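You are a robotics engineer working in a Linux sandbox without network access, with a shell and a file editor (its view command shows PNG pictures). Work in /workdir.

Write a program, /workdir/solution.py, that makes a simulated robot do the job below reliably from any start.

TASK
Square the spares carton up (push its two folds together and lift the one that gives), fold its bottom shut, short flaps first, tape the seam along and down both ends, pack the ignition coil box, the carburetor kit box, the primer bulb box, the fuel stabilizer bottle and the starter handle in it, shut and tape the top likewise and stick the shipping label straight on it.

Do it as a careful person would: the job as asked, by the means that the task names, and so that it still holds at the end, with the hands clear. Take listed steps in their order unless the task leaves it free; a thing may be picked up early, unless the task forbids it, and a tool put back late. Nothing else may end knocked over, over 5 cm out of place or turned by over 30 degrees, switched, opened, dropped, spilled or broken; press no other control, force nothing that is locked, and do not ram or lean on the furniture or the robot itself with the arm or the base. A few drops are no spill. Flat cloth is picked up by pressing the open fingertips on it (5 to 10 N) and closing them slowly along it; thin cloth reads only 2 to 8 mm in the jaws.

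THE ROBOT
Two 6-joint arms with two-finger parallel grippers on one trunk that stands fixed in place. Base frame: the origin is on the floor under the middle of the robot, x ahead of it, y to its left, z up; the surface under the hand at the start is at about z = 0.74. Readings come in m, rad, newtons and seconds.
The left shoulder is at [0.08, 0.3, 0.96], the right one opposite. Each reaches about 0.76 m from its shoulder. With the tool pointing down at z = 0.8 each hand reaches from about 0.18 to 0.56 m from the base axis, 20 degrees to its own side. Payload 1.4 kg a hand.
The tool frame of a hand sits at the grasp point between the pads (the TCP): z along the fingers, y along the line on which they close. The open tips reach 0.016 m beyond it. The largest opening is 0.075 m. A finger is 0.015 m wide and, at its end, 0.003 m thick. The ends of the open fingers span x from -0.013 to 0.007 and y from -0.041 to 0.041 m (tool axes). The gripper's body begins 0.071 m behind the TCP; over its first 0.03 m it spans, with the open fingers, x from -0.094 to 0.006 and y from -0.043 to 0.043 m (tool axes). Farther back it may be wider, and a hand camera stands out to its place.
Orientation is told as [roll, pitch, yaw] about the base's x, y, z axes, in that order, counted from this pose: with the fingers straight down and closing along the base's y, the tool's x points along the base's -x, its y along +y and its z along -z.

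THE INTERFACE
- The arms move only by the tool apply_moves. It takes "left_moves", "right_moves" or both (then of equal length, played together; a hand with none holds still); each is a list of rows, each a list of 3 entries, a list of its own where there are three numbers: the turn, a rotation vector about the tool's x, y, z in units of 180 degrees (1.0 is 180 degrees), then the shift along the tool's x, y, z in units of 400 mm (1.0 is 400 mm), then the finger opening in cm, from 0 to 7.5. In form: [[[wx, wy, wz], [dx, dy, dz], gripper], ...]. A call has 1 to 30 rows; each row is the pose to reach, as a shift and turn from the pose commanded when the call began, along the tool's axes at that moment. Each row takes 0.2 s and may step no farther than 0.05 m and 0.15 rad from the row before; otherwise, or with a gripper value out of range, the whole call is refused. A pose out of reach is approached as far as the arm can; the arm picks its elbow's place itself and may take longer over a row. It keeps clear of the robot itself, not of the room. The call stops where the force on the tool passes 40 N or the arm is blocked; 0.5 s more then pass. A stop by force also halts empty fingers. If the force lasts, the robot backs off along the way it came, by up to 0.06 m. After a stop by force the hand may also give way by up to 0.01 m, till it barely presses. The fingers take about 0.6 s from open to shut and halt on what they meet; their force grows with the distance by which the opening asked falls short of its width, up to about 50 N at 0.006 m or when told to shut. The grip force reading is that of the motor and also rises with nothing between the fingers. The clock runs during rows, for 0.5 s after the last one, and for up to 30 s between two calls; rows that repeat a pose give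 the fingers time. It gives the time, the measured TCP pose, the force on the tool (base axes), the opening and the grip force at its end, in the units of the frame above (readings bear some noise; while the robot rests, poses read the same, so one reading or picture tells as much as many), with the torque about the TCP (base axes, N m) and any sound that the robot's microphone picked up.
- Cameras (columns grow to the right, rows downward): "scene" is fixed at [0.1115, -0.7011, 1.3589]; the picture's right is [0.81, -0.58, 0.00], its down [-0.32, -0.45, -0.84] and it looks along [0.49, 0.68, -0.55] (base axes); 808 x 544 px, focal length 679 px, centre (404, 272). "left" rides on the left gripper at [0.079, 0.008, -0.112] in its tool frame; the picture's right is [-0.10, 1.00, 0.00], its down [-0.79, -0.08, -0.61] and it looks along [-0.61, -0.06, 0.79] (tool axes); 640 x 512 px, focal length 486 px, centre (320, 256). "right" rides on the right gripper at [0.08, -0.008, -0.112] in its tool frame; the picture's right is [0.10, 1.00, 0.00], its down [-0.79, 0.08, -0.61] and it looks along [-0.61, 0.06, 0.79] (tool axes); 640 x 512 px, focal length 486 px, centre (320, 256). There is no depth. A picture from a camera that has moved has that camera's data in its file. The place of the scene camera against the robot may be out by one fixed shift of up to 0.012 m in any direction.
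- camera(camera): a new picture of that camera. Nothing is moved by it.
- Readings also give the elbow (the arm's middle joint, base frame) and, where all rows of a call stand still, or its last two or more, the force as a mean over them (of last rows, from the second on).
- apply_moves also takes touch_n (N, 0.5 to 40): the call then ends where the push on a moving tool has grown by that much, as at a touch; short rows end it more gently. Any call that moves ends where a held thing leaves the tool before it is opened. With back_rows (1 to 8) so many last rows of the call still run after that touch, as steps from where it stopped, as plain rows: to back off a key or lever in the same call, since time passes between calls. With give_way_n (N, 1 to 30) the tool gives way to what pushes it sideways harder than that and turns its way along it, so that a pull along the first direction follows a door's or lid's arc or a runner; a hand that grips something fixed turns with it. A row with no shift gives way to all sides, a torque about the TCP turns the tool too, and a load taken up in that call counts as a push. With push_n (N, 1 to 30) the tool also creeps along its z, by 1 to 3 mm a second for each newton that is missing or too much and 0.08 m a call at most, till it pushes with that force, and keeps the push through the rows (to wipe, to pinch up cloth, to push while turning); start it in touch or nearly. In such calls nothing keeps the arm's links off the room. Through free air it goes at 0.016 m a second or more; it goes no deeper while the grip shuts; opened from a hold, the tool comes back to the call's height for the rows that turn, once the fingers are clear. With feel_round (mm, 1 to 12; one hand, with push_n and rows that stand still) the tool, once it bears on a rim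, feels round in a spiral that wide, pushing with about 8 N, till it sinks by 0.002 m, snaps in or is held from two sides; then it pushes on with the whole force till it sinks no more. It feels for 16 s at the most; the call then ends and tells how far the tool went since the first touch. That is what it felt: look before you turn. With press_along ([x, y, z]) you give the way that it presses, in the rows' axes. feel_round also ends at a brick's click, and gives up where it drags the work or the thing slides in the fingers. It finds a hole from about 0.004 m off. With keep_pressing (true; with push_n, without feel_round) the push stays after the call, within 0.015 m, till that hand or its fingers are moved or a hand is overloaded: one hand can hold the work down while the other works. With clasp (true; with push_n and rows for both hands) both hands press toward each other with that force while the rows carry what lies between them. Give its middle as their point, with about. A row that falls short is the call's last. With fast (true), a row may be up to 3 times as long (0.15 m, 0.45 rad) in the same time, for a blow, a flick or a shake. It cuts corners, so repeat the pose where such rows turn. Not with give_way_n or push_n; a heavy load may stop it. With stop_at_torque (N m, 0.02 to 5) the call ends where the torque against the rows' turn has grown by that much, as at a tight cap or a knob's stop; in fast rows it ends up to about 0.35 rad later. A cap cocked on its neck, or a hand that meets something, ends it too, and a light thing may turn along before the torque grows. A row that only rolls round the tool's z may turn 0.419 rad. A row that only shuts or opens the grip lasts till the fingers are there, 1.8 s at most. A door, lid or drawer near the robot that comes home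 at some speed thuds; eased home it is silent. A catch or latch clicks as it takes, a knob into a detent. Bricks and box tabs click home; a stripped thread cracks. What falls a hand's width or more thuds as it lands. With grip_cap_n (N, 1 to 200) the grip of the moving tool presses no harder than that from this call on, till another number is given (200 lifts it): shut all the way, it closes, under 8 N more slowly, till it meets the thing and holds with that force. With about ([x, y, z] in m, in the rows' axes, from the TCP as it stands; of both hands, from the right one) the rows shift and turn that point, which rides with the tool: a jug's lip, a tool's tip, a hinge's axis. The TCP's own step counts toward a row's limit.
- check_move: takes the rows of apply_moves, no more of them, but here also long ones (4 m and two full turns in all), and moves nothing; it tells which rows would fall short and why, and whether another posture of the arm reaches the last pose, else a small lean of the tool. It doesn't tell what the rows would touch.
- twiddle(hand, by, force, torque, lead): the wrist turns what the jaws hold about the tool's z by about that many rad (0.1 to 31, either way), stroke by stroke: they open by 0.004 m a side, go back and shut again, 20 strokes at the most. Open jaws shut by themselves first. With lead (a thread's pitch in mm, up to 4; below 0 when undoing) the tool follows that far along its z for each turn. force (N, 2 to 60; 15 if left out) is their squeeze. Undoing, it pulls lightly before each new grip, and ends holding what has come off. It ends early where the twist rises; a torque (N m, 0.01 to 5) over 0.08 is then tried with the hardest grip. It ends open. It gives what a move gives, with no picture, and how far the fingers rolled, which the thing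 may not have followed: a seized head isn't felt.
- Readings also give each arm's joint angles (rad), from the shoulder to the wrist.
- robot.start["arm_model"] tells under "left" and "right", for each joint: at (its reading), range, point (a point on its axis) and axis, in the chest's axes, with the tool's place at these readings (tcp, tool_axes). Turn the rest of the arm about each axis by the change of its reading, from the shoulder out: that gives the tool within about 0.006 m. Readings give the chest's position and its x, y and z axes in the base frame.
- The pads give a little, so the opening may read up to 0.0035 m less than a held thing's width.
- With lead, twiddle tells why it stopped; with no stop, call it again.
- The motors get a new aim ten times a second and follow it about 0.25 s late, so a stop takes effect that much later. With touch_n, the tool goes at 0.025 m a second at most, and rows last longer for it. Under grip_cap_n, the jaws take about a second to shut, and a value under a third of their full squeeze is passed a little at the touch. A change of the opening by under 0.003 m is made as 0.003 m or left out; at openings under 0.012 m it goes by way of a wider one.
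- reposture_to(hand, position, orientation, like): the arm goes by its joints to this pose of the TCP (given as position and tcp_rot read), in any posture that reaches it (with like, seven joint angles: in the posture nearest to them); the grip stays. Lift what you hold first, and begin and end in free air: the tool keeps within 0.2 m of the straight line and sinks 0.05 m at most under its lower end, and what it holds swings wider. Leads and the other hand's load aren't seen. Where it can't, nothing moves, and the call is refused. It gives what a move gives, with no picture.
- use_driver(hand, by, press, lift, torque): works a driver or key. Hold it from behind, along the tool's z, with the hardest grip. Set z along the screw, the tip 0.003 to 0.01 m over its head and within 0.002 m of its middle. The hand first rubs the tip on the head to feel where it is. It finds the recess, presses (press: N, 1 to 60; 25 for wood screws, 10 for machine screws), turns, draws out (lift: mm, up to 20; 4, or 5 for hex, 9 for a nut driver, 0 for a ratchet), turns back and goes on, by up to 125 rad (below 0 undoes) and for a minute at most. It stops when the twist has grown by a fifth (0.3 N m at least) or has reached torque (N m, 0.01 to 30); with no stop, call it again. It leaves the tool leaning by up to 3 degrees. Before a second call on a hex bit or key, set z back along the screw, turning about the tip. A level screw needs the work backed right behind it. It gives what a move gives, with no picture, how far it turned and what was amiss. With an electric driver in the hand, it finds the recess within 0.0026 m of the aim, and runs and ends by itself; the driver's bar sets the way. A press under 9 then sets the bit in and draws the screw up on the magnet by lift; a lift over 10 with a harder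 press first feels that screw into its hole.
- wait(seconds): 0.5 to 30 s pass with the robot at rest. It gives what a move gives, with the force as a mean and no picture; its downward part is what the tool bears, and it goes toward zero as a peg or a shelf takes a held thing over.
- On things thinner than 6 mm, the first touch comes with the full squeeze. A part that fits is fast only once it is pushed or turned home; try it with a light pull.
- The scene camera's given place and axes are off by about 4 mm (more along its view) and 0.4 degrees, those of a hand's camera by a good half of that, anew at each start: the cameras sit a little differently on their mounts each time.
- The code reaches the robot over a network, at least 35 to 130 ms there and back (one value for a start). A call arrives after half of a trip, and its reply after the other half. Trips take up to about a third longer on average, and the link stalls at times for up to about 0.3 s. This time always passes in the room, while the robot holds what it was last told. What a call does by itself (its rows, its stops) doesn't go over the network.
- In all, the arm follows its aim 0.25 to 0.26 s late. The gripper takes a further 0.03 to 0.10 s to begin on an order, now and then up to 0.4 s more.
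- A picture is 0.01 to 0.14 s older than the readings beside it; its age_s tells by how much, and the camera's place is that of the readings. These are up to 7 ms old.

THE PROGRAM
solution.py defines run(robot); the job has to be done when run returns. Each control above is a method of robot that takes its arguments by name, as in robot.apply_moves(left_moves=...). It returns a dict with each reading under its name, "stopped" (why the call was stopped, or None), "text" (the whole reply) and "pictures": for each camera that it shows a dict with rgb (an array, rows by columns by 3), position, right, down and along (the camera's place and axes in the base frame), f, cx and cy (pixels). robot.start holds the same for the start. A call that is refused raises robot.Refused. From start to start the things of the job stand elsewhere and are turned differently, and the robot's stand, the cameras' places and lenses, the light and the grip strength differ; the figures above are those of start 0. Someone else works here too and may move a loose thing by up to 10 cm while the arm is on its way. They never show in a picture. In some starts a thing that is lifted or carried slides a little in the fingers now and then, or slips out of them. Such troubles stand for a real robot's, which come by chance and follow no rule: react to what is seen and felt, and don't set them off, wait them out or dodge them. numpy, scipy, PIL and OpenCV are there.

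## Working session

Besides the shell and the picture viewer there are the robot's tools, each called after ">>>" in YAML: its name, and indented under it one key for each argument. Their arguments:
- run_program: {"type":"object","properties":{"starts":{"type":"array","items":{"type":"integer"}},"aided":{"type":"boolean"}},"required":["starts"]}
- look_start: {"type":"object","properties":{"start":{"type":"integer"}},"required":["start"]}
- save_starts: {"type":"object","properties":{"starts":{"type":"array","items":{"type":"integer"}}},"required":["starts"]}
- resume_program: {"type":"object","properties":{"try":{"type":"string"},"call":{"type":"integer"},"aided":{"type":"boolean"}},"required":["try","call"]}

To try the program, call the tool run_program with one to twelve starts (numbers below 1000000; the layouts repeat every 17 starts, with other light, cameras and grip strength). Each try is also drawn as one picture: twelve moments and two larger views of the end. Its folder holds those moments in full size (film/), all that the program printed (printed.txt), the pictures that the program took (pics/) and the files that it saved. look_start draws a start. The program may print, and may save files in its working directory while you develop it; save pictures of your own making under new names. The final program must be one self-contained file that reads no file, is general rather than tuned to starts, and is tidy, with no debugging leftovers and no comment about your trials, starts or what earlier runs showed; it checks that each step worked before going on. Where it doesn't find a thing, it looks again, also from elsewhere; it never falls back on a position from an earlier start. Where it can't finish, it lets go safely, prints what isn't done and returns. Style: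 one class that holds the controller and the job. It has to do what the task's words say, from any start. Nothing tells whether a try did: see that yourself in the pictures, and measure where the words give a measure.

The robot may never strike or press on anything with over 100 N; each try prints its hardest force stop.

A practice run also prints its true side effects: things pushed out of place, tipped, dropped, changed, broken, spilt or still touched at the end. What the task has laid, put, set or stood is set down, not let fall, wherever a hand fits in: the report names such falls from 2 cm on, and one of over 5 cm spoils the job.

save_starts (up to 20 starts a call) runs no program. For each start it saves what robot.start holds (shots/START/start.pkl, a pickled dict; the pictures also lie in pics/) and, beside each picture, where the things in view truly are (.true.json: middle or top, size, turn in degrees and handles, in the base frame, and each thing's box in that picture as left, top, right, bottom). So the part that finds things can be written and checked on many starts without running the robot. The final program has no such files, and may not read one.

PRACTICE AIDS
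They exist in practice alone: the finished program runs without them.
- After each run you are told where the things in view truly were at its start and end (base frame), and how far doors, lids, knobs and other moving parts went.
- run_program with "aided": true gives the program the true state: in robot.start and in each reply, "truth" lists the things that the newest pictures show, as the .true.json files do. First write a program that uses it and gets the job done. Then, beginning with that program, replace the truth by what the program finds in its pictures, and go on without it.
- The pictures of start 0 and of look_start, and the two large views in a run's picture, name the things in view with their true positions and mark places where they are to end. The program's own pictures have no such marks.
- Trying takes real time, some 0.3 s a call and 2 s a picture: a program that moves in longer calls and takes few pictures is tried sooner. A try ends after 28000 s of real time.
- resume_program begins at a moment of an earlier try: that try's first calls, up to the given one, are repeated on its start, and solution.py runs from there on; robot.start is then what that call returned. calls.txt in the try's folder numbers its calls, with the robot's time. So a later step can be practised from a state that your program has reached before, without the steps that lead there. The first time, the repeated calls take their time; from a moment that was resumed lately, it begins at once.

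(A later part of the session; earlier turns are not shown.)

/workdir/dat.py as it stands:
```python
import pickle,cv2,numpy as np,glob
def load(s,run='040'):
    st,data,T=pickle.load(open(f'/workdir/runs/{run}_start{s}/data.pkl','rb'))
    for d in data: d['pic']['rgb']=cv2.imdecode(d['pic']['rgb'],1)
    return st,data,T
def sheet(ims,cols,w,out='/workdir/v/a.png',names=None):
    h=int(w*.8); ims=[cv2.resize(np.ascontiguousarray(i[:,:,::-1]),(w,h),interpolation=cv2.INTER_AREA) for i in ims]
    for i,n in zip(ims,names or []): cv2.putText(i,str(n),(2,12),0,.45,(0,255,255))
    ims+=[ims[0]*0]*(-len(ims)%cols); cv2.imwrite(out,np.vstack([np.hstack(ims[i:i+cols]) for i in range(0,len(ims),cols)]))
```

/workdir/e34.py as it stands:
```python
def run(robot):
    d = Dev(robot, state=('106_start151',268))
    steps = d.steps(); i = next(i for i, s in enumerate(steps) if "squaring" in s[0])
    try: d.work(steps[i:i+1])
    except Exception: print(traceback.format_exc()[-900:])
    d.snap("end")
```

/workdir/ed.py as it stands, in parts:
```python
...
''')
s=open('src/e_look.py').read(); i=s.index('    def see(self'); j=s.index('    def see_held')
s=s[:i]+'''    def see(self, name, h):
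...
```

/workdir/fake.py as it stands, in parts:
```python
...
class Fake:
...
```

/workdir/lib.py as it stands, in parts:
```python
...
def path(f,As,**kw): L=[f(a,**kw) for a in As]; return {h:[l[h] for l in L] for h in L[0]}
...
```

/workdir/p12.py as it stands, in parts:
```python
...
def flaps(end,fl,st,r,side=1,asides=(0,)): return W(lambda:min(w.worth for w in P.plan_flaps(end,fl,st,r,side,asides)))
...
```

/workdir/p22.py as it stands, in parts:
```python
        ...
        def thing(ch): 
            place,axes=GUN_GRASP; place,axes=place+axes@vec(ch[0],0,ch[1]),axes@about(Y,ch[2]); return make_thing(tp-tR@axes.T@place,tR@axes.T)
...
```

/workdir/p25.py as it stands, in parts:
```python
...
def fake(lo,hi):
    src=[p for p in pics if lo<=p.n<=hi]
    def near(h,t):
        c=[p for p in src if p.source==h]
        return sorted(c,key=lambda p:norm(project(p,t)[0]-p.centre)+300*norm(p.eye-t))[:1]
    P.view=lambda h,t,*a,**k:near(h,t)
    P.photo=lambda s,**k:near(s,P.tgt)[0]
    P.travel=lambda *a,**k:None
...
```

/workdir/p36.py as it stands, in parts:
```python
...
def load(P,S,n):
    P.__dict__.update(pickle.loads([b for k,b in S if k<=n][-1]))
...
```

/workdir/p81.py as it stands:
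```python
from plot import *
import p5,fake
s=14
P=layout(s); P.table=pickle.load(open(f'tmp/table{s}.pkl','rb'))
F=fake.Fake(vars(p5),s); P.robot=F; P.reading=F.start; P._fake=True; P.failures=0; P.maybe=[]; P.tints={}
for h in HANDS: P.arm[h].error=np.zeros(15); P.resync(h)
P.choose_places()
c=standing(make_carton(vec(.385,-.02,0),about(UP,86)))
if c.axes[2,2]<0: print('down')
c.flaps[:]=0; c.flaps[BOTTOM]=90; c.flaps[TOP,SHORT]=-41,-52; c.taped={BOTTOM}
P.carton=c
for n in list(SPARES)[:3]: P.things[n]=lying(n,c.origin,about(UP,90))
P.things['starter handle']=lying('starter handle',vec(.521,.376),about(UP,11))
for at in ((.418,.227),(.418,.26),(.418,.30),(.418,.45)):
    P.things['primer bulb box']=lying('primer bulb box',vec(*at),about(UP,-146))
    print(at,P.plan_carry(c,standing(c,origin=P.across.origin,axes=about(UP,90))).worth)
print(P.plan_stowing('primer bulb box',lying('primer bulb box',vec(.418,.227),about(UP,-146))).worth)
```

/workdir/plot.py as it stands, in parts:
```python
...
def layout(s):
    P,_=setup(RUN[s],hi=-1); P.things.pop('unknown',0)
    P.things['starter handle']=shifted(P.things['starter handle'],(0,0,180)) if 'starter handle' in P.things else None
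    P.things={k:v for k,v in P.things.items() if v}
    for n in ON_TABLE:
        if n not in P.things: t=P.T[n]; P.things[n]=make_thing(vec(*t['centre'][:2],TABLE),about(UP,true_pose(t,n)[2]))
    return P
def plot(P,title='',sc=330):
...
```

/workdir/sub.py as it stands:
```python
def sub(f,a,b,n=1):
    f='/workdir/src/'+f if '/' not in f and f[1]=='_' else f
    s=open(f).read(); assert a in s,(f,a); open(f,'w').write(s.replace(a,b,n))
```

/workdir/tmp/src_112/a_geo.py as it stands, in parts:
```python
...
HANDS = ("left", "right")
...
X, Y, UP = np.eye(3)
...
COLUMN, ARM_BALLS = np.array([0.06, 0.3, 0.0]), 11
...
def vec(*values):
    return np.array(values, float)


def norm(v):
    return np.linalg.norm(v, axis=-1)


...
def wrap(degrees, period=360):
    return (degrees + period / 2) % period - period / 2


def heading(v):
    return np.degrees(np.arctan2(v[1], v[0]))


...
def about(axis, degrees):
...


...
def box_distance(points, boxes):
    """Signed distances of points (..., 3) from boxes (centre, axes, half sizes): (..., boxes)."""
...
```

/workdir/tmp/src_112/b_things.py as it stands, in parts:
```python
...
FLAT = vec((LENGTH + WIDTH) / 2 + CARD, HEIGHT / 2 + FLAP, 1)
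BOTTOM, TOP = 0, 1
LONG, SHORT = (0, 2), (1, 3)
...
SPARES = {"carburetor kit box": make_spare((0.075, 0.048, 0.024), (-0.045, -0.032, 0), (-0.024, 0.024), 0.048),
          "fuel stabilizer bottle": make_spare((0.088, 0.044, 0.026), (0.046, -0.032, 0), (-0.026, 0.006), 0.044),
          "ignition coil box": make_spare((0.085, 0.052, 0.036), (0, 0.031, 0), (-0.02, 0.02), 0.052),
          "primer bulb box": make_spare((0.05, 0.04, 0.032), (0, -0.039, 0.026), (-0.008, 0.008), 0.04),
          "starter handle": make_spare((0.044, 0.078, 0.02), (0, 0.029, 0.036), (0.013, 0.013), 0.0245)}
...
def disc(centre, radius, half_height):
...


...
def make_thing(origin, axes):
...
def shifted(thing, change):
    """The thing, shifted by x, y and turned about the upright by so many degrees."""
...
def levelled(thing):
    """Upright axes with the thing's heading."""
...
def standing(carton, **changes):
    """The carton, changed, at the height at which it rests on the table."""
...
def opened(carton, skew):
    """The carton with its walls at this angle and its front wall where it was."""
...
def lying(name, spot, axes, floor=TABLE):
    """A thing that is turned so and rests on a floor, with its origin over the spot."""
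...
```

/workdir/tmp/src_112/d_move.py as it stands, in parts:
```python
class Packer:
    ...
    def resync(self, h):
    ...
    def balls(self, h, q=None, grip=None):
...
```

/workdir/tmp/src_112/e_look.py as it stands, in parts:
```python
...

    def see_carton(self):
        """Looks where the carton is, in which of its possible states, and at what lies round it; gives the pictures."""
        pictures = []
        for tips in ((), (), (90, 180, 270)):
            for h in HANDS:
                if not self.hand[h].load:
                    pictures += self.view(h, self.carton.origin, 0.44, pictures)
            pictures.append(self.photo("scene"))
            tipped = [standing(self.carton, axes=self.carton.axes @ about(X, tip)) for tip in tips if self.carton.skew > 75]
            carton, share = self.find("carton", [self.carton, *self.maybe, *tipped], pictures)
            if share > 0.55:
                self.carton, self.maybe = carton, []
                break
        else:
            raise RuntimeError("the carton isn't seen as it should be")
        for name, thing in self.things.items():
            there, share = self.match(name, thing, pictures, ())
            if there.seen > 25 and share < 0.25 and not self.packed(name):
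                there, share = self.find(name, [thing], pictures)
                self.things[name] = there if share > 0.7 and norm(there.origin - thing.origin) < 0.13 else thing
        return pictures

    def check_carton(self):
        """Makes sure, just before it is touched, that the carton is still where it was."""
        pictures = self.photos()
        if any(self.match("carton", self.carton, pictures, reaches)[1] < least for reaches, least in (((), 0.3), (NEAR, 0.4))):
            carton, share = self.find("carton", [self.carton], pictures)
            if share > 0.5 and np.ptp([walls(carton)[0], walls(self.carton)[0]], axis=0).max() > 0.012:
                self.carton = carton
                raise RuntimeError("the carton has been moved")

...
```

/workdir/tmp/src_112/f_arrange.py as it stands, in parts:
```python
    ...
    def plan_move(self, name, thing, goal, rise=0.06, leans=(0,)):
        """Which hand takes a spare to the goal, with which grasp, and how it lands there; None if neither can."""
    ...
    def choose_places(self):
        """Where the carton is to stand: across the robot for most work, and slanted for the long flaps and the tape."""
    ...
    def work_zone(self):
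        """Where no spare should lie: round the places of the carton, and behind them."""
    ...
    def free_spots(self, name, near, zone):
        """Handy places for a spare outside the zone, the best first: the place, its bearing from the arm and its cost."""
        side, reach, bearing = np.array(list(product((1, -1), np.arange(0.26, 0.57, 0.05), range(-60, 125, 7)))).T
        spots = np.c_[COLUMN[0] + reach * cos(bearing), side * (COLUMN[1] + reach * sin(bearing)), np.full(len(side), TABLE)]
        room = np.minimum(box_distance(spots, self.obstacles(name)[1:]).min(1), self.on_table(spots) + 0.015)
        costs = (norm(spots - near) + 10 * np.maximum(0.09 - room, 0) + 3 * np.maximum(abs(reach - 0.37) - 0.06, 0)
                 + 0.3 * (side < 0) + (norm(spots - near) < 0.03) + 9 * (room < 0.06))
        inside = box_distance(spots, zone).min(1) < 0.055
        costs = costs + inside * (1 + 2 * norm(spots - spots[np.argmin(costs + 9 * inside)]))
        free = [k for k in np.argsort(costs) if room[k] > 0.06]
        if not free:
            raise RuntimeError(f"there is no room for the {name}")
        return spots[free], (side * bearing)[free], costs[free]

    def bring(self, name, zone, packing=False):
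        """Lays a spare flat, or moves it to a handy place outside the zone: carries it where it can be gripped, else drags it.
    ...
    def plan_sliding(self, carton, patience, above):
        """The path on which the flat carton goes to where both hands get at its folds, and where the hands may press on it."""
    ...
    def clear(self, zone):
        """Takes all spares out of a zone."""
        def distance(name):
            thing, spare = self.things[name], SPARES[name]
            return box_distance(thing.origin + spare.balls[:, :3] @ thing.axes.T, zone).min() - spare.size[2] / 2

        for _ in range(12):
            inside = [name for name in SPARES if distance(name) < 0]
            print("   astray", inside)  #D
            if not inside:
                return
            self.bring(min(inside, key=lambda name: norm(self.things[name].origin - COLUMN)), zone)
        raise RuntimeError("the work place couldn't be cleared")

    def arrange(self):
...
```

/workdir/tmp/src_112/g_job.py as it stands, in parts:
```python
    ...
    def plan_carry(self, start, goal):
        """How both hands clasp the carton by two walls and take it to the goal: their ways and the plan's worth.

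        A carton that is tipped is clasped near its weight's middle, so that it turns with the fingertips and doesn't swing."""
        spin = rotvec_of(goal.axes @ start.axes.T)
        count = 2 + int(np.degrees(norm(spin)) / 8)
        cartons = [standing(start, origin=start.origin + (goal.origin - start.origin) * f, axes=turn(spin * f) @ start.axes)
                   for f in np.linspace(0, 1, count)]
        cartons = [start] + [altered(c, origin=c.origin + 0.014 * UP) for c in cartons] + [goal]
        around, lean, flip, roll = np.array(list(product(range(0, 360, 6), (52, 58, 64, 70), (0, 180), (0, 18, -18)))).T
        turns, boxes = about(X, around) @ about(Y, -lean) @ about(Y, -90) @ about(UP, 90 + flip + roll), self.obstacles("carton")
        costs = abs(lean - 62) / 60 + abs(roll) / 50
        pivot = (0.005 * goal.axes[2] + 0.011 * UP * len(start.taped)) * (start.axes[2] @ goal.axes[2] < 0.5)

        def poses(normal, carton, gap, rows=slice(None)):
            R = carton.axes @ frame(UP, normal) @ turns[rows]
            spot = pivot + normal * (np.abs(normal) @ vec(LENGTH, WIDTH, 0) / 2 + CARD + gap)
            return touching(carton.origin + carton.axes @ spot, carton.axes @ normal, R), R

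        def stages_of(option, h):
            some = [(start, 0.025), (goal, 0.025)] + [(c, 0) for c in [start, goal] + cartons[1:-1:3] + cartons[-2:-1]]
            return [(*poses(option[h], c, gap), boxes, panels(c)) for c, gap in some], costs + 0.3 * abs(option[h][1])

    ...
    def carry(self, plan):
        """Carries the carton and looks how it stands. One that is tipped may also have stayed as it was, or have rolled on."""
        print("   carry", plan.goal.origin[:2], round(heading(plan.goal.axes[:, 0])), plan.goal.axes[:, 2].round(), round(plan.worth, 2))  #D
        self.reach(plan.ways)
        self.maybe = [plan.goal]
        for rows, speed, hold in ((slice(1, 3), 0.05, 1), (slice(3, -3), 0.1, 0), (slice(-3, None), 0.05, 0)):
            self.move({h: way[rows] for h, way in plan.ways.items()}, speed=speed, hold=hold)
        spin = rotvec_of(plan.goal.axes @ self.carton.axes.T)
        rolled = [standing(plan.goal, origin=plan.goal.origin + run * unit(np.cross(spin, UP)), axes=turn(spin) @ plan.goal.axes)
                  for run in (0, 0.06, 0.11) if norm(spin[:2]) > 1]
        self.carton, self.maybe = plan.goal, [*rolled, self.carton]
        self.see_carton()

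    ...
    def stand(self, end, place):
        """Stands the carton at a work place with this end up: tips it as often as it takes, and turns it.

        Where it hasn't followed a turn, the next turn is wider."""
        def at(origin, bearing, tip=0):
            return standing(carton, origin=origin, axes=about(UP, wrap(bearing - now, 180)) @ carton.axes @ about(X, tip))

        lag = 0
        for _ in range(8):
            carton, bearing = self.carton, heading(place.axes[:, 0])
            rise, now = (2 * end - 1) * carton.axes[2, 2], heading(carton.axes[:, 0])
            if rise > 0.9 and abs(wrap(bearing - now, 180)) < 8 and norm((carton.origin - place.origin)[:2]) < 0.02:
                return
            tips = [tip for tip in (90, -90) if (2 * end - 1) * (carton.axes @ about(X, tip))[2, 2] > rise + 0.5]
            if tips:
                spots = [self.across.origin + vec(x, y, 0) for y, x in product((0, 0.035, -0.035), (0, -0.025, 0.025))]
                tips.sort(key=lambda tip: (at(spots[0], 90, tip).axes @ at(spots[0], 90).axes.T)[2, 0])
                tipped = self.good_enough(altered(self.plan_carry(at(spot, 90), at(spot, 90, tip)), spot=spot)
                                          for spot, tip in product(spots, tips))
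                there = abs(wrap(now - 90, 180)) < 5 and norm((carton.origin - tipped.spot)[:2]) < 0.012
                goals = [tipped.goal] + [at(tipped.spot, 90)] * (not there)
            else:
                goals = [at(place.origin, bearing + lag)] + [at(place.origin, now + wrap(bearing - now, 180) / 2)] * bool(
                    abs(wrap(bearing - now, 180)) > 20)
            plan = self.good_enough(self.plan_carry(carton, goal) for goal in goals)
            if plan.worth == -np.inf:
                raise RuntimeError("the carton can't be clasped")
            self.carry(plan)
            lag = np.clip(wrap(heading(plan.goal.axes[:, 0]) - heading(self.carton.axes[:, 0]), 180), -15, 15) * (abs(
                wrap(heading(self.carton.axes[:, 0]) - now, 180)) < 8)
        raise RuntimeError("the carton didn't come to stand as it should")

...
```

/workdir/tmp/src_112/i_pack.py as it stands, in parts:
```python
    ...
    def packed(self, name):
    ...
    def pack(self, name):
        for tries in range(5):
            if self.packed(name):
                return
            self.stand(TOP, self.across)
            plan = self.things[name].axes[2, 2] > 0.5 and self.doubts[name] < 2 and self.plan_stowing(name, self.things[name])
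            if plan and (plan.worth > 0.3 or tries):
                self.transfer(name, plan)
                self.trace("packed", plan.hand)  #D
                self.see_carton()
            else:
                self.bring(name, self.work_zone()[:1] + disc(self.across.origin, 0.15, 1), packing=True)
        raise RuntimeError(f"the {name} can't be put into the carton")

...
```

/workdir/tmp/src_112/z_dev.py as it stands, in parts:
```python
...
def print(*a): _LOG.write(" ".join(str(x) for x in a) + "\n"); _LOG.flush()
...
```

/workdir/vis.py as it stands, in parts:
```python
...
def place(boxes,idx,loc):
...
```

View /workdir/v/a.png

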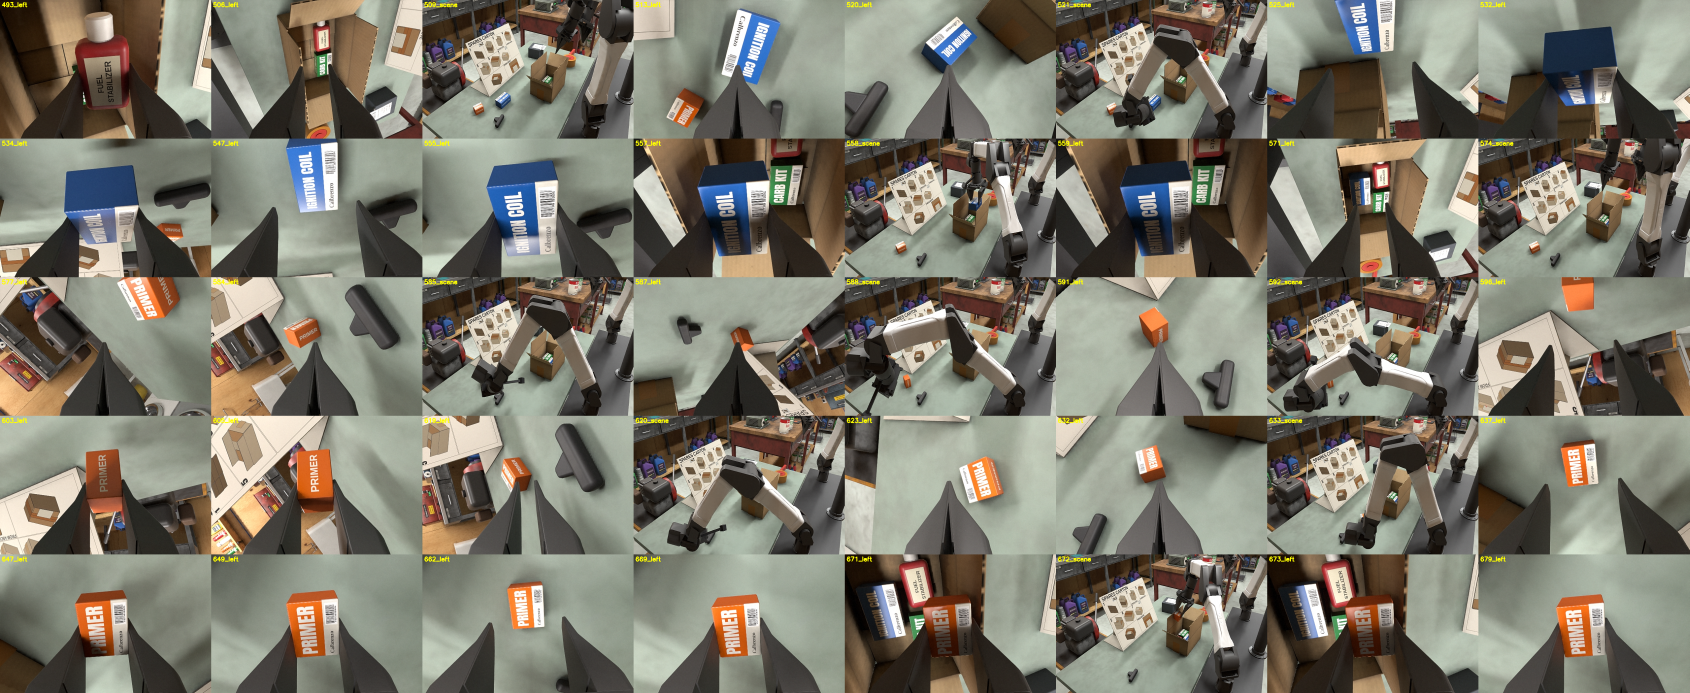

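```bash
cd /workdir && sed -n 130,260p src/g_job.py; grep -n "def obstacles" -A16 src/d_move.py; grep -n "def best" -A32 src/d_move.py; grep -n "def ease" -A16 src/d_move.py
```

```text
                     key=lambda work: work.worth) for h, wall, radius in zip(HANDS, (near, far), radii)]
        print("   plans", [round(float(work.worth), 2) for work in works])  #D
        if min(work.worth for work in works) == -np.inf:
            raise RuntimeError("the flaps are out of reach")
        return works

    def sweep(self, works, goal):
        """Pushes flaps on step by step, each time with the force that the last step took; tells whether they got there."""
        for step in range(16):
            ways, gains = {}, []
            for work in works:
                angles = work.angle + work.side * np.arange(-20, 50, 1.5)
                misses = np.array([p + R @ TIP for p, R, *_ in map(work.at, angles)]) - self.point(work.hand)
                now, miss = angles[np.argmin(norm(misses))], misses[np.argmin(norm(misses))]
                felt = self.felt(work.hand) @ work.at(now, force=1)[3]
                slid = miss @ unit(work.at(now, out=FLAP)[0] - work.at(now)[0])
                print("   sweep", work.hand, round(now), "off %.3f" % norm(miss), "f %.1f" % felt, self.felt(work.hand).round(1), "slid %.3f" % slid)  #D
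                left, young = work.side * (goal - now), work.fresh and work.side * now < 40
                if work.fresh and (step == 3 and felt < 0.35 * work.force or norm(miss) > 0.016):
                    return False
                if left > 3:
                    force = np.clip(felt + 0.2 * work.force * young, 0.5 * work.force, 1.5 * work.force)
                    lead, out = min(14 if young else 22, left + 3), work.radius + np.clip(slid, -0.008, 0.008) * work.fresh
                    ways[work.hand] = [work.at(now + work.side * lead * f / 3, 0, out, force) for f in (1, 2, 3)]
                    gains.append(work.side * (now - work.angle))
                work.angle = now
            if not ways or step > 1 and max(gains) < 2.5:
                break
            self.move(ways, speed=0.07, strict=False)
        return all(work.side * (goal - work.angle) < 12 for work in works)

    def let_spring(self, works, seconds):
        """Holds the flaps till their creases have set, lets them spring back and looks which of them have been bent."""
        self.trace("bent")  #D
        self.wait(seconds)
        self.move({work.hand: [work.at(work.angle * f) for f in np.linspace(0.95, 0.5, 5)] + [work.at(0.45 * work.angle, 0.015)]
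                   for work in works}, speed=0.06)
        states = [self.carton]
        for work in works:
            states = [bent(state, work.end, [work.wall], 0.58 * work.angle) for state in states] + states
        self.carton, *self.maybe = states
        self.see_carton()

    def splay(self, end, flaps, angle):
        """Bends two opposite flaps out."""
        stages = [(None, 0.012), (None, 0.012, FLAP + 0.02), (-18,), (angle / 2,), (angle,)]
        works = self.plan_flaps(end, flaps, stages, (0.056, 0.056), -1, (0, 0.02, -0.02))
        self.reach({work.hand: [work.at(*stages[1])] for work in works})
        self.move({work.hand: [work.at(*stages[0]), work.at(None)] for work in works}, speed=0.06)
        self.settle(*HANDS, within=0.003)
        self.sweep(works, angle)
        self.let_spring(works, 4)

    def fold(self, end, flaps):
        """Bends two opposite flaps in at once, so that each hand takes up the other's push; tells whether both came.

        Where one has been bent already, its hand pins the carton down by it while the other is bent."""
        radii = (0.058, 0.055) if flaps == LONG else (0.055, 0.055)
        works = self.plan_flaps(end, flaps, [(90,), (45,), (0,), (None, 0.004), (None, 0.02)], radii)
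        self.reach({work.hand: [work.at(None, 0.02)] for work in works})
        self.move({work.hand: [work.at(None)] for work in works}, speed=0.05)
        self.settle(*HANDS, within=0.003)
        behind, ahead = sorted(works, key=lambda work: work.angle)
        if ahead.angle > max(behind.angle, 0) + 25:
            self.sweep([ahead], 90)
            self.nudge(ahead.hand, push=5 * walls(self.carton)[2][ahead.wall] - 15 * UP)
            done = self.sweep([behind], 90)
        else:
            done = self.sweep(works, 90)
        self.let_spring(works, 4 if flaps == LONG and done else 0.5)
        return done and self.carton.flaps[end, flaps].min() > 25

    def crease(self, end):
        """Bends both short flaps on into the carton, so far that they spring back only till they lie level."""
        angle = 152 if end == BOTTOM else 145
        works = self.plan_flaps(end, SHORT, [(angle,), (90,), (None,), (None, 0.02)], (0.05, 0.05), asides=(0, 0.02, -0.02))
        self.reach({work.hand: [work.at(None, 0.02)] for work in works})
        self.move({work.hand: [work.at(None)] for work in works}, speed=0.06)
        done = self.sweep(works, 90) and self.sweep(works, angle)
        self.let_spring(works, 10)
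        return done

    def shut_short(self, end):
        """Folds the short flaps in; where they stay up, the long ones are bent out of their way."""
        self.stand(end, self.across)
        if self.carton.flaps[end, SHORT].min() < 30 and not self.fold(end, SHORT):
            if self.carton.flaps[end, SHORT].max() < 25:
                self.stand(end, self.slanted)
                self.splay(end, LONG, -35)
            raise RuntimeError("the short flaps didn't go down")
        if not self.crease(end):
            raise RuntimeError("the short flaps didn't go down far enough")

    def shut_long(self, end):
        self.stand(end, self.slanted)
        if not self.fold(end, LONG):
            if self.failures and self.carton.flaps[end, LONG].max() < 15:
                self.shut_short(end)
            raise RuntimeError("the long flaps didn't go down")
200:    def obstacles(self, *without):
201-        things = {name: body_of(name, thing) for name, thing in self.things.items()}
202-        things["carton"] = panels(self.carton) if self.carton else []
203-        return FURNITURE + [box for name, boxes in things.items() if name not in without for box in boxes]
204-
205-    def balls(self, h, q=None, grip=None):
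206-        hand = self.hand[h]
207-        carried = np.r_[hand_balls(SIDE[h], hand.grip if grip is None else grip), hand.held]
208-        return arm_balls(self.arm[h], hand.q if q is None else q, carried)
209-
210-    @staticmethod
211-    def gaps(balls, boxes, other=None):
212-        """How far each ball (n, m) is from the boxes and from the other arm's balls."""
213-        centres, radii = balls
214-        low, high = centres.min((0, 1)) - 0.09, centres.max((0, 1)) + 0.09
215-        near = [b for b in boxes if (np.abs(b[0] - (low + high) / 2) < (high - low) / 2 + np.abs(b[1]) @ b[2]).all()]
216-        gap = box_distance(centres, near).min(-1) if near else np.full(centres.shape[:2], 0.1)
242:    def best(self, h, stages, costs, grip=0):
243-        """The best candidate and its worth. A stage: the candidates' poses, the boxes to avoid and to touch, other balls."""
244-        rating, costs = np.full(len(costs), 1.3), costs + 0.15 * min(self.failures, 4) * self.random.random(len(costs))
245-        for p, R, *_ in stages:
246-            rating = np.minimum(rating, (self.solve(h, p, R)[1] - 0.02) / 0.12)
247-        order = np.argsort(costs - rating)
248-        order = order[rating[order] > 0]
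249-        found, worth = None, -np.inf
250-        for first in range(0, len(order), 150):
251-            keep = order[first:first + 150]
252-            for p, R, *around in stages:
253-                keep = keep[(rating[keep] > 0) & (rating[keep] - costs[keep] > worth)]
254-                if len(keep):
255-                    rating[keep] = np.minimum(rating[keep], self.ease(h, p[keep], R[keep], grip, *around))
256-            for k in keep[rating[keep] > 0]:
257-                if rating[k] - costs[k] > worth:
258-                    found, worth = k, rating[k] - costs[k]
259-        return found, worth
260-
261-    def share(self, options, stages_of):
262-        """The best of several options {hand: its part in a job}, with each hand's candidate, and its worth."""
263-        found, worth = None, -np.inf
264-        for option in options:
265-            alone = {h: self.best(h, *stages_of(option, h)) for h in option}
266-            first = min(option, key=lambda h: alone[h][1])
267-            picks, least = {first: alone[first][0]}, alone[first][1]
268-            if least > worth and OTHER[first] in option:
269-                k, (stages, costs) = picks[first], stages_of(option, OTHER[first])
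270-                others = [self.balls(first, self.solve(first, p[k], R[k])[0], 0) for p, R, *_ in stages_of(option, first)[0]]
271-                picks[OTHER[first]], second = self.best(OTHER[first], [(*s, other) for s, other in zip(stages, others)], costs)
272-                least = min(least, second)
273-            if least > worth:
274-                found, worth = (option, picks), least
226:    def ease(self, h, p, R, grip, boxes, touched=(), other=None):
227-        """Rates tool poses: 1 and more is at ease, under 0 is out of reach or in the way of something.
228-
229-        The fingertips may touch the boxes named so, and the rest of the hand needs less room the nearer it is to them."""
230-        q, margin = self.solve(h, p, R)
231-        rating = (margin - 0.02) / 0.12
232-        for chunk in np.array_split(np.flatnonzero(rating > 0), 1 + (rating > 0).sum() // 200):
233-            if len(chunk):
234-                balls = self.balls(h, q[chunk], grip)
235-                away = norm(balls[0][0][:, None] - balls[0][0][:4]).min(1)
236-                need = np.minimum(0.002 + 0.2 * away, 0.015)
237-                room = np.minimum(self.gaps(balls, boxes, other) / np.maximum(need, 0.006),
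238-                                  np.where(away > 0, (self.gaps(balls, touched) + 0.001) / need, 9))
239-                rating[chunk] = np.minimum(rating[chunk], room.min(1))
240-        return rating
241-
242-    def best(self, h, stages, costs, grip=0):
```

```bash
cd /workdir && python3 - <<'E'
s=open('p81.py').read()
s=s[:s.index("for at in")]+'''
P.things['primer bulb box']=lying('primer bulb box',vec(.418,.227),about(UP,-146))
keep=dict(P.things)
def w(c): return round(P.plan_carry(c,standing(c,origin=P.across.origin,axes=about(UP,90))).worth,2)
for drop in ((),list(SPARES)[:3],['primer bulb box'],list(SPARES)):
    P.things={k:v for k,v in keep.items() if k not in drop}
    out=[]
    for fl in ((-41,-52),(-41,-41),(-25,-25),(0,0)):
        c.flaps[TOP,SHORT]=fl; out.append(w(c))
    print([d[:4] for d in drop],out)
'''
open('p82.py','w').write(s)
E
python3 p82.py; grep -n "SPARES = " -B3 -A14 src/b_things.py; grep -n "def lying" -A8 src/b_things.py; sed -n 15,35p src/b_things.py; grep -n "tape gun" src/b_things.py src/c_see.py; grep -n "def park" -A22 src/d_move.py
```

```text
   places [0.39  0.    0.863] [ 0.42  -0.02   0.863] 143.99999999999997
[] [-inf, -inf, np.float64(0.37), np.float64(1.13)]
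['carb', 'fuel', 'igni'] [-inf, -inf, np.float64(0.37), np.float64(1.13)]
['prim'] [-inf, -inf, np.float64(0.37), np.float64(1.13)]
['carb', 'fuel', 'igni', 'prim', 'star'] [-inf, -inf, np.float64(0.37), np.float64(1.13)]
46-# The spares in the order of packing: the size (the jaws close along y), the place on the carton's floor (along,
47-# across, up), and the stretch of x and the width at which to grip. What is tall goes to the middle, so that the
48-# short flaps can be creased down into the carton.
49:SPARES = {"carburetor kit box": make_spare((0.075, 0.048, 0.024), (-0.045, -0.032, 0), (-0.024, 0.024), 0.048),
50-          "fuel stabilizer bottle": make_spare((0.088, 0.044, 0.026), (0.046, -0.032, 0), (-0.026, 0.006), 0.044),
51-          "ignition coil box": make_spare((0.085, 0.052, 0.036), (0, 0.031, 0), (-0.02, 0.02), 0.052),
52-          "primer bulb box": make_spare((0.05, 0.04, 0.032), (0, -0.039, 0.026), (-0.008, 0.008), 0.04),
53-          "starter handle": make_spare((0.044, 0.078, 0.02), (0, 0.029, 0.036), (0.013, 0.013), 0.0245)}
54-WARES = SPARES | {"tape gun": SimpleNamespace(width=0.023, squeeze=200, weight=4.5, middle=vec(0.022, -0.006, 0.028),
55-                                              balls=GUN_BALLS)}
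56-
57-# The label's feeder has its front toward -y, and the label juts out over it. A label that is held droops by so many degrees.
58-LABEL, LABEL_END = vec(0.076, 0.114, 0), vec(0, -0.083, 0.075)
59-PEEL, CORNER_PEEL = vec(0, -0.072, 0.054), vec(0, -0.025, 0.075)
60-LAYING = (45, 0.03), (5,), (5, 0.03, 0.04)
61-FEEDER_EDGE, LABEL_ASIDE, DROOP = vec(0, -0.06, 0.074), 0.028, 14
62-LABEL_BOX = (LABEL_END + LABEL[1] / 2 * Y, np.eye(3), LABEL / 2 + 0.0002 * UP)
63-SHAPES = {name: [(spare.size[2] / 2 * UP, np.eye(3), spare.size / 2)] for name, spare in SPARES.items()}
192:def lying(name, spot, axes, floor=TABLE):
193-    """A thing that is turned so and rests on a floor, with its origin over the spot."""
194-    return make_thing(vec(*spot[:2], floor - lowest(moved(SHAPES[name], ZERO, axes))), axes)
195-
196-
197-def crown(name, thing):
198-    """The middle of a spare's top, on whichever side it rests."""
199-    middle = thing.origin + thing.axes @ SPARES[name].middle
200-    return vec(*middle[:2], TABLE + np.abs(thing.axes[2]) @ SPARES[name].size)
FURNITURE = [(vec(0.5, 0, TABLE - 0.05), np.eye(3), vec(0.6, 0.9, 0.05)),
             (vec(0.05, 0, 0.8), np.eye(3), vec(0.125, 0.445, 0.065)),
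             (vec(0, 0, 1.3), np.eye(3), vec(0.05, 0.05, 0.5))]

# The tape gun as it lies on its side: x from the handle to the roller, z up from the table. The roller's middle is
# given as it sags when the gun is held by its handle.
ROLLER, ROLLER_RADIUS = vec(0.1425, -0.048, 0.024), 0.012
ROLL, HANDLE = vec(0.039, 0.008, 0.031), vec(-0.0875, -0.0185, 0.0285)
GUN_BOXES = [(HANDLE, np.eye(3), vec(0.066, 0.011, 0.017)), (ROLL, np.eye(3), vec(0.05, 0.05, 0.027)),
             (vec(0.115, -0.027, 0.028), about(UP, -40), vec(0.047, 0.017, 0.028))]
GUN_BALLS = np.array([(*(HANDLE + x * X), 0.018) for x in (-0.05, -0.02, 0.01, 0.04)]
                     + [(*(ROLL + 0.041 * level(a) + z * UP), 0.015) for a in range(0, 360, 30) for z in (-0.017, 0.015)]
                     + [(x, y, 0.007, 0.009) for x, y in ((-0.03, 0.014), (-0.03, -0.028), (0.087, -0.043), (0.113, -0.045))]
                     + [(*ROLL, 0.03)]
                     + [(*(ROLLER + vec(x, y, z)), 0.012) for x, y in ((0, 0), (-0.022, 0.016), (-0.045, 0.025))
                        for z in (-0.011, 0.007, 0.021)])
GUN_GRASP = vec(-0.04, -0.0185, 0.023), np.diag([1.0, -1.0, -1.0])

# How far the roller goes down the ends and how near to an edge, how hard it presses, and how the gun's nose
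# leads (degrees) at places along the seam.
LEGS, BRINK, ROLLER_FORCE, GUN_SAG = 0.046, 0.01, 5.5, 0.007
src/b_things.py:19:# The tape gun as it lies on its side: x from the handle to the roller, z up from the table. The roller's middle is
src/b_things.py:54:WARES = SPARES | {"tape gun": SimpleNamespace(width=0.023, squeeze=200, weight=4.5, middle=vec(0.022, -0.006, 0.028),
src/b_things.py:66:SHAPES["tape gun"] = GUN_BOXES
src/b_things.py:91:LOOKS["tape gun"] = [([(HANDLE, np.eye(3), vec(0.065, 0.01, 0.015))], "red"), (disc(ROLL, 0.053, 0.024), "card red orange")]
src/b_things.py:96:RESTS["tape gun"] = [np.eye(3), about(X, 180)]
src/b_things.py:97:ON_TABLE = ["tape gun", "label feeder", "leaflet", *list(SPARES)[::-1]]
385:    def park(self, h):
386-        out = 35 * SIDE[h]
387-        self.travel(h, COLUMN * vec(1, SIDE[h], 1) + 0.25 * level(out) + 1.05 * UP, about(UP, out) @ about(Y, -25) @ DOWN)
```

```bash
cd /workdir && cat > p83.py <<'E'
from plot import *
import p5,fake
s=12
P=layout(s); P.table=pickle.load(open(f'tmp/table{s}.pkl','rb'))
F=fake.Fake(vars(p5),s); P.robot=F; P.reading=F.start; P._fake=True; P.failures=0; P.maybe=[]; P.tints={}
for h in HANDS: P.arm[h].error=np.zeros(15); P.resync(h)
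P.choose_places()
P.things['starter handle']=lying('starter handle',vec(.55,.45),about(UP,107))
P.things['primer bulb box']=lying('primer bulb box',vec(.376,.281),about(UP,151))
flat=opened(P.carton,2.0); path,options=P.plan_sliding(flat,1,0.04)
zone=[(c.origin, levelled(c), FLAT + 0.01) for c in (shifted(flat, change) for change in path)]
origin, axes, _ = zone[-1]
squaring = [(origin - 0.025 * axes[:, 0], axes, FLAT + vec(0.03, 0.01, 0)),(origin - FLAT[0] * axes[:, 0], axes, vec(0.1, 0.07, 1))]
zone=zone[2:] * bool(path.any()) + squaring + P.work_zone()
name='primer bulb box'; thing=P.things[name]
print('dist',box_distance(thing.origin + SPARES[name].balls[:, :3] @ thing.axes.T, zone).min() - SPARES[name].size[2] / 2)
spots,bear,costs=P.free_spots(name,thing.origin,zone)
for k in range(14): print(spots[k,:2].round(3),bear[k],round(costs[k],2),'inside',box_distance(spots[k],zone).min().round(3), (lambda p:p and round(p.worth,2))(P.plan_move(name,thing,make_thing(spots[k],about(UP,bear[k])))))
print(P.plan_move(name,thing,thing))
im=plot(P,s,500) if 0 else plot(P,s)
E
python3 p83.py | grep -v "move plan" | cut -c1-200; grep -n "drag plan\|astray\|move plan" tmp/fake12.txt | head -20
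```

```text
   places [0.39  0.    0.863] [ 0.42  -0.02   0.863] 138.0
   drag plan carton [ 0.0103  0.0336 -0.573 ] [ -0.0335   0.0457 -11.8072] 0.86
   press carton {'right': array([ 0.1, -0. , -1. ]), 'left': array([ 0.1, -0. , -1. ])} 1.3
dist -0.0827273414312975
[ 0.383 -0.552] -38.0 1.13 inside 0.346 None
[ 0.22  -0.566] -59.0 1.16 inside 0.39 None
[ 0.282 -0.584] -52.0 1.2 inside 0.388 None
[ 0.454 -0.537] -31.0 1.21 inside 0.33 None
[ 0.35 -0.59] -45.0 1.26 inside 0.384 None
[ 0.422 -0.583] -38.0 1.28 inside 0.377 None
[ 0.315 -0.555] -45.0 1.31 inside 0.353 None
[ 0.369 -0.485] -31.0 1.34 inside 0.279 None
[ 0.526 -0.507] -24.0 1.34 inside 0.306 None
[ 0.344 -0.522] -38.0 1.34 inside 0.316 None
[ 0.619 -0.329] -3.0 1.35 inside 0.179 None
[ 0.569 -0.327] -3.0 1.36 inside 0.154 None
[ 0.497 -0.563] -31.0 1.39 inside 0.357 None
[ 0.611 -0.397] -10.0 1.45 inside 0.236 None
namespace(hand='left', grasp=(array([0.003, 0.   , 0.029]), array([[ 1.,  0.,  0.],
       [ 0., -1., -0.],
       [ 0.,  0., -1.]])), goal=namespace(origin=array([0.376, 0.281, 0.74 ]), axes=array([[-0.8746, -0.4848,  0.    ],
       [ 0.4848, -0.8746,  0.    ],
       [ 0.    ,  0.    ,  1.    ]])), rise=0.06, worth=np.float64(1.3))
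2:   drag plan carton [ -0.1293   0.0271 -14.6282] [ -0.0335   0.0157 -11.8072] 0.96
4:   astray ['primer bulb box', 'starter handle']
5:   move plan starter left 0.0 0.0 10.0 0.013 0.0 0.0 1.27
6:   move plan starter left 0.0 180.0 0.0 0.013 0.0 0.0 0.3
7:   move plan starter left 0.0 180.0 10.0 0.013 0.0 0.0 0.82
9:   astray ['primer bulb box']
10:   move plan primer  left 180.0 0.0 -5.0 0.0 0.0 0.0 1.28
11:   move plan primer  left 180.0 0.0 -30.0 0.0 0.0 0.0 1.2
13:   astray []
15:   drag plan carton [0. 0. 0.] [0. 0. 0.] -1.42
16:   astray []
109:   move plan carbure left 0.0 0.0 -10.0 0.024 -17.0 0.0 0.68
112:   move plan fuel st left 180.0 180.0 0.0 -0.009999999999999998 -17.0 -7.0 0.92
115:   move plan ignitio left 180.0 180.0 0.0 0.0 10.0 7.0 0.45
118:   move plan primer  left 180.0 180.0 -20.0 -0.008 -14.0 -7.0 0.13
119:   move plan primer  left 180.0 0.0 -30.0 0.0 0.0 0.0 1.2
120:   move plan primer  left 180.0 0.0 -30.0 0.0 0.0 0.0 1.2
121:   move plan primer  left 180.0 180.0 -5.0 0.0 -17.0 0.0 1.01
123:   move plan primer  left 180.0 180.0 -5.0 0.0 -17.0 0.0 1.01
126:   move plan starter left 0.0 0.0 -10.0 0.013 10.0 0.0 1.12
```

```bash
cd /workdir && python3 - <<'E'
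s=open('p81.py').read()
s=s[:s.index("for at in")]+'''
import inspect,textwrap
src=open('src/g_job.py').read(); src=src[src.index('    def plan_carry'):src.index('    def carry(')]
P.things['primer bulb box']=lying('primer bulb box',vec(.418,.4),about(UP,-146))
for low in (0,.01,.02):
  for leans in ('(52, 58, 64, 70)','(40, 46, 52, 58, 64, 70, 76)'):
    t=src.replace('(52, 58, 64, 70)',leans).replace('spot = pivot +',f'spot = pivot - {low} * UP +')
    g=dict(vars(p5)); exec(textwrap.dedent(t),g); out=[]
    for fl in ((-41,-52),(-41,-41),(-33,-33)):
        c.flaps[TOP,SHORT]=fl; out.append(round(float(g['plan_carry'](P,c,standing(c,origin=P.across.origin,axes=about(UP,90))).worth),2))
    print(low,leans,out)
'''
open('p82.py','w').write(s)
E
timeout 400 python3 p82.py
```

```text
   places [0.39  0.    0.863] [ 0.42  -0.02   0.863] 143.99999999999997
0 (52, 58, 64, 70) [-inf, -inf, -0.1]
0 (40, 46, 52, 58, 64, 70, 76) [-0.13, 0.38, 0.63]
0.01 (52, 58, 64, 70) [-inf, -0.26, 0.06]
0.01 (40, 46, 52, 58, 64, 70, 76) [-0.11, 0.49, 0.67]
0.02 (52, 58, 64, 70) [-0.15, 0.12, 0.31]
0.02 (40, 46, 52, 58, 64, 70, 76) [0.05, 0.36, 0.69]
```

```bash
cd /workdir && sed -i "s/for low in (0,.01,.02):/for low in (0,.012):/; s/for leans in .*/for leans in ('(52, 58, 64, 70, 76)','(52, 58, 64, 70, 76, 82)','(46, 52, 58, 64, 70)'):/" p82.py && (timeout 400 python3 p82.py > tmp/o1.txt &
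python3 - <<'E'
from sub import sub
f='src/f_arrange.py'
sub(f,"""        costs = (norm(spots - near) + 10 * np.maximum(0.09 - room, 0) + 3 * np.maximum(abs(reach - 0.37) - 0.06, 0)
                 + 0.3 * (side < 0) + (norm(spots - near) < 0.03) + 9 * (room < 0.06))
        inside = box_distance(spots, zone).min(1) < 0.055
""","""        need = min(norm(SPARES[name].size[:2]) / 2 + 0.01, 0.06)
        costs = (norm(spots - near) + 10 * np.maximum(0.09 - room, 0) + 3 * np.maximum(abs(reach - 0.37) - 0.06, 0)
                 + 0.3 * (side < 0) + 2 * (side * near[1] < -0.15) + (norm(spots - near) < 0.03) + 9 * (room < need))
        inside = box_distance(spots, zone).min(1) < need - 0.005
""")
sub(f,"if room[k] > 0.06]","if room[k] > need]")
E
sleep 3; python3 p83.py | grep -v "move plan" | cut -c1-200 | head -20; wait); cat tmp/o1.txt
```

```text
   places [0.39  0.    0.863] [ 0.42  -0.02   0.863] 138.0
   drag plan carton [ 0.0103  0.0336 -0.573 ] [ -0.0335   0.0457 -11.8072] 0.86
   press carton {'right': array([ 0.1, -0. , -1. ]), 'left': array([ 0.1, -0. , -1. ])} 1.3
dist -0.0827273414312975
[0.304 0.491] 38.0 0.53 inside 0.143 1.3
[0.369 0.485] 31.0 0.55 inside 0.141 1.3
[0.326 0.46 ] 31.0 0.61 inside 0.112 1.3
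[0.411 0.511] 31.0 0.65 inside 0.17 1.3
[0.48  0.487] 24.0 0.65 inside 0.153 1.3
[0.611 0.397] 10.0 1.09 inside 0.148 1.2
[0.32  0.314] 3.0 1.61 inside -0.008 1.3
[0.319 0.282] -4.0 1.63 inside -0.021 1.3
[0.419 0.275] -4.0 1.67 inside -0.03 1.3
[0.37  0.316] 3.0 1.75 inside -0.027 1.3
[0.316 0.345] 10.0 1.76 inside -0.001 1.3
[0.42  0.319] 3.0 1.76 inside -0.02 1.3
[0.469 0.321] 3.0 1.77 inside 0.016 1.3
[0.469 0.271] -4.0 1.93 inside -0.018 1.3
namespace(hand='left', grasp=(array([0.003, 0.   , 0.029]), array([[ 1.,  0.,  0.],
       [ 0., -1., -0.],
   places [0.39  0.    0.863] [ 0.42  -0.02   0.863] 143.99999999999997
0 (52, 58, 64, 70, 76) [-inf, -inf, -0.1]
0 (52, 58, 64, 70, 76, 82) [-inf, -inf, -0.1]
0 (46, 52, 58, 64, 70) [-inf, -0.13, 0.23]
0.012 (52, 58, 64, 70, 76) [-0.43, -0.18, 0.11]
0.012 (52, 58, 64, 70, 76, 82) [-0.43, -0.18, 0.11]
0.012 (46, 52, 58, 64, 70) [-0.06, 0.32, 0.6]
```

```bash
cd /workdir && python3 - <<'E'
from sub import sub
f='src/f_arrange.py'
sub(f,"inside = box_distance(spots, zone).min(1) < need - 0.005","inside = box_distance(spots, zone).min(1) < 0.055")
sub(f,'''        """Takes all spares out of a zone."""''','''        """Takes the spares out of a zone, as far as there is room for them elsewhere."""''')
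sub(f,'''        for _ in range(12):
            inside = [name for name in SPARES if distance(name) < 0]
            print("   astray", inside)  #D
            if not inside:
                return
            self.bring(min(inside, key=lambda name: norm(self.things[name].origin - COLUMN)), zone)
        raise RuntimeError("the work place couldn't be cleared")
''','''        brought = []
        while inside := [name for name in SPARES if distance(name) < 0 and brought.count(name) < 4]:
            print("   astray", inside)  #D
            brought.append(min(inside, key=lambda name: norm(self.things[name].origin - COLUMN)))
            self.bring(brought[-1], zone)
''')
f='src/g_job.py'
sub(f,'''        A carton that is tipped is clasped near its weight's middle, so that it turns with the fingertips and doesn't swing."""
''','''        A carton that is tipped is clasped near its weight's middle, so that it turns with the fingertips and doesn't swing.
        Under flaps that are bent out, the fingers come in lower and flatter."""
''')
sub(f,'''        around, lean, flip, roll = np.array(list(product(range(0, 360, 6), (52, 58, 64, 70), (0, 180), (0, 18, -18)))).T
''','''        leans = range(46 if splayed(start) else 52, 71, 6)
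        around, lean, flip, roll = np.array(list(product(range(0, 360, 6), leans, (0, 180), (0, 18, -18)))).T
''')
sub(f,'''        pivot = (0.005 * goal.axes[2] + 0.011 * UP * len(start.taped)) * (start.axes[2] @ goal.axes[2] < 0.5)
''','''        pivot = (0.005 * goal.axes[2] + 0.011 * UP * len(start.taped)) * (start.axes[2] @ goal.axes[2] < 0.5)
        pivot = pivot - 0.014 * UP * splayed(start)
''')
sub(f,'''        Where it hasn't followed a turn, the next turn is wider."""
''','''        Where it hasn't followed a turn, the next turn is wider. Where it is hard to clasp, it may stay somewhat off the place."""
''')
sub(f,'''            if rise > 0.9 and abs(wrap(bearing - now, 180)) < 8 and norm((carton.origin - place.origin)[:2]) < 0.02:
                return
''','''            off = max(abs(wrap(bearing - now, 180)) / 8, norm((carton.origin - place.origin)[:2]) / 0.02)
            if rise > 0.9 and off < (2 if splayed(carton) and self.failures < 3 else 1):
                return
''')
sub(f,'''            if plan.worth == -np.inf:
                raise RuntimeError("the carton can't be clasped")
''','''            if plan.worth == -np.inf:
                if rise > 0.9 and off < 5:
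                    return
                raise RuntimeError("the carton can't be clasped")
''')
sub(f,'''        self.carton, self.maybe = plan.goal, [*rolled, self.carton]
''','''        self.maybe = [*rolled, self.carton]
        self.place_carton(plan.goal)
''')
f='src/e_look.py'
sub(f,'''    def see_carton(self):
''','''    def place_carton(self, carton):
        """Takes this for the carton; what has been packed in it has gone along."""
        spin = about(UP, wrap(heading(carton.axes[:, 0]) - heading(self.carton.axes[:, 0]), 180))
        for name, thing in self.things.items():
            if name in SPARES and carton.taped and min(carton.axes[2, 2], self.carton.axes[2, 2]) > 0.9 and self.packed(name):
                self.things[name] = make_thing(carton.origin + spin @ (thing.origin - self.carton.origin), spin @ thing.axes)
        self.carton = carton

    def see_carton(self):
''')
sub(f,'''                self.carton, self.maybe = carton, []
                break''','''                self.place_carton(carton)
                self.maybe = []
                break''')
sub(f,'''                self.carton = carton
                raise RuntimeError("the carton has been moved")''','''                self.place_carton(carton)
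                raise RuntimeError("the carton has been moved")''')
sub('src/i_pack.py',"disc(self.across.origin, 0.15, 1)","disc(self.carton.origin, 0.17, 1)")
E
grep -n "^def bent" -B2 -A8 src/b_things.py; grep -n "^def standing" -A8 src/b_things.py; grep -n "^def make_thing" -A4 src/*.py; grep -n "^def wrap" -A4 src/*.py; for d in $(ls -d runs/10[0-8]_*); do [ -f $d/log.txt ] && echo $d $(grep "MARK packing the ignition" $d/log.txt); done | tail -12; cat rs.sh; cat e32.py
```

```text
121-
122-
123:def bent(carton, end, flaps, angle):
124-    angles = carton.flaps.copy()
125-    angles[end, list(flaps)] = angle
126-    return altered(carton, flaps=angles)
127-
128-
129-def walls(carton):
130-    """For each wall: its middle, the direction along it, the direction into the carton and half its length."""
131-    rise = WIDTH * vec(cos(carton.skew), -sin(carton.skew), 0)
164:def standing(carton, **changes):
165-    """The carton, changed, at the height at which it rests on the table."""
166-    carton = altered(carton, **changes)
167-    return altered(carton, origin=carton.origin + (TABLE - lowest(panels(carton))) * UP)
168-
169-
170-def flat_carton(x, y, bearing):
171-    """The carton as it lies flat on its front wall; the fold that gives points along the bearing."""
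172-    return standing(make_carton(vec(x, y, 0), about(UP, bearing) @ about(X, -90), 2.0))
src/b_things.py:100:def make_thing(origin, axes):
src/b_things.py-101-    return SimpleNamespace(origin=origin, axes=axes)
src/b_things.py-102-
src/b_things.py-103-
src/b_things.py-104-def make_carton(origin, axes, skew=90.0):
src/a_geo.py:56:def wrap(degrees, period=360):
src/a_geo.py-57-    return (degrees + period / 2) % period - period / 2
src/a_geo.py-58-
src/a_geo.py-59-
src/a_geo.py-60-def heading(v):
runs/106_start104 MARK packing the ignition coil box call 645 t 1148.6 cpu 143
runs/106_start105 MARK packing the ignition coil box call 619 t 1034.7 cpu 122
runs/106_start106 MARK packing the ignition coil box call 570 t 970.5 cpu 105
runs/106_start107 MARK packing the ignition coil box call 637 t 1092.6 cpu 124
runs/106_start108 MARK packing the ignition coil box call 546 t 965.7 cpu 127
runs/106_start109 MARK packing the ignition coil box call 571 t 935.5 cpu 99
runs/106_start117 MARK packing the ignition coil box call 819 t 1450.1 cpu 146
runs/106_start151 MARK packing the ignition coil box call 1092 t 1848.2 cpu 232
runs/106_start87 MARK packing the ignition coil box call 649 t 1187.5 cpu 157
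runs/106_start93 MARK packing the ignition coil box call 590 t 1003.3 cpu 101
runs/107_start151
runs/108_start151
#!/bin/bash
# rs.sh RUN CALL "first step words" N  -> solution.py continues N steps from there
cat > e34.py <<F
def run(robot):
    d = Dev(robot, state=('$1',$2))
    steps = d.steps(); i = next(i for i, s in enumerate(steps) if "$3" in s[0])
    try: $5; d.work(steps[i:i+$4])
    except Exception: print(traceback.format_exc()[-900:])
    d.snap("end")
F
sed -i 's/try: ; /try: /' e34.py; ./b2.sh e34.py
def run(robot):
    d = Dev(robot)
    try: d.work(d.steps())
    except Exception: print(traceback.format_exc()[-900:])
    d.snap("end")
```

```bash
cd /workdir && python3 - <<'E'
from sub import sub
sub('src/b_things.py','''def walls(carton):
''','''def splayed(carton):
    """Whether the top's short flaps hang out over the end walls."""
    return carton.flaps[TOP, SHORT].min() < -20


def walls(carton):
''')
E
./rs.sh 106_start109 571 "packing the primer" 3 "d.failures=0; d.carry(d.plan_carry(d.carton, standing(d.carton, origin=d.across.origin+vec(0.012,-0.032,0), axes=about(UP,-9)@d.carton.axes))); print('OFF', d.carton.origin-d.across.origin, heading(d.carton.axes[:,0]))" && cat e34.py && (nohup ./p16.sh 12 14 15 10 0 1 2 3 4 5 6 7 8 9 11 13 16 > tmp/all16.txt 2>&1 &)
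```

```text
def run(robot):
    d = Dev(robot, state=('106_start109',571))
    steps = d.steps(); i = next(i for i, s in enumerate(steps) if "packing the primer" in s[0])
    try: d.failures=0; d.carry(d.plan_carry(d.carton, standing(d.carton, origin=d.across.origin+vec(0.012,-0.032,0), axes=about(UP,-9)@d.carton.axes))); print('OFF', d.carton.origin-d.across.origin, heading(d.carton.axes[:,0])); d.work(steps[i:i+3])
    except Exception: print(traceback.format_exc()[-900:])
    d.snap("end")
```

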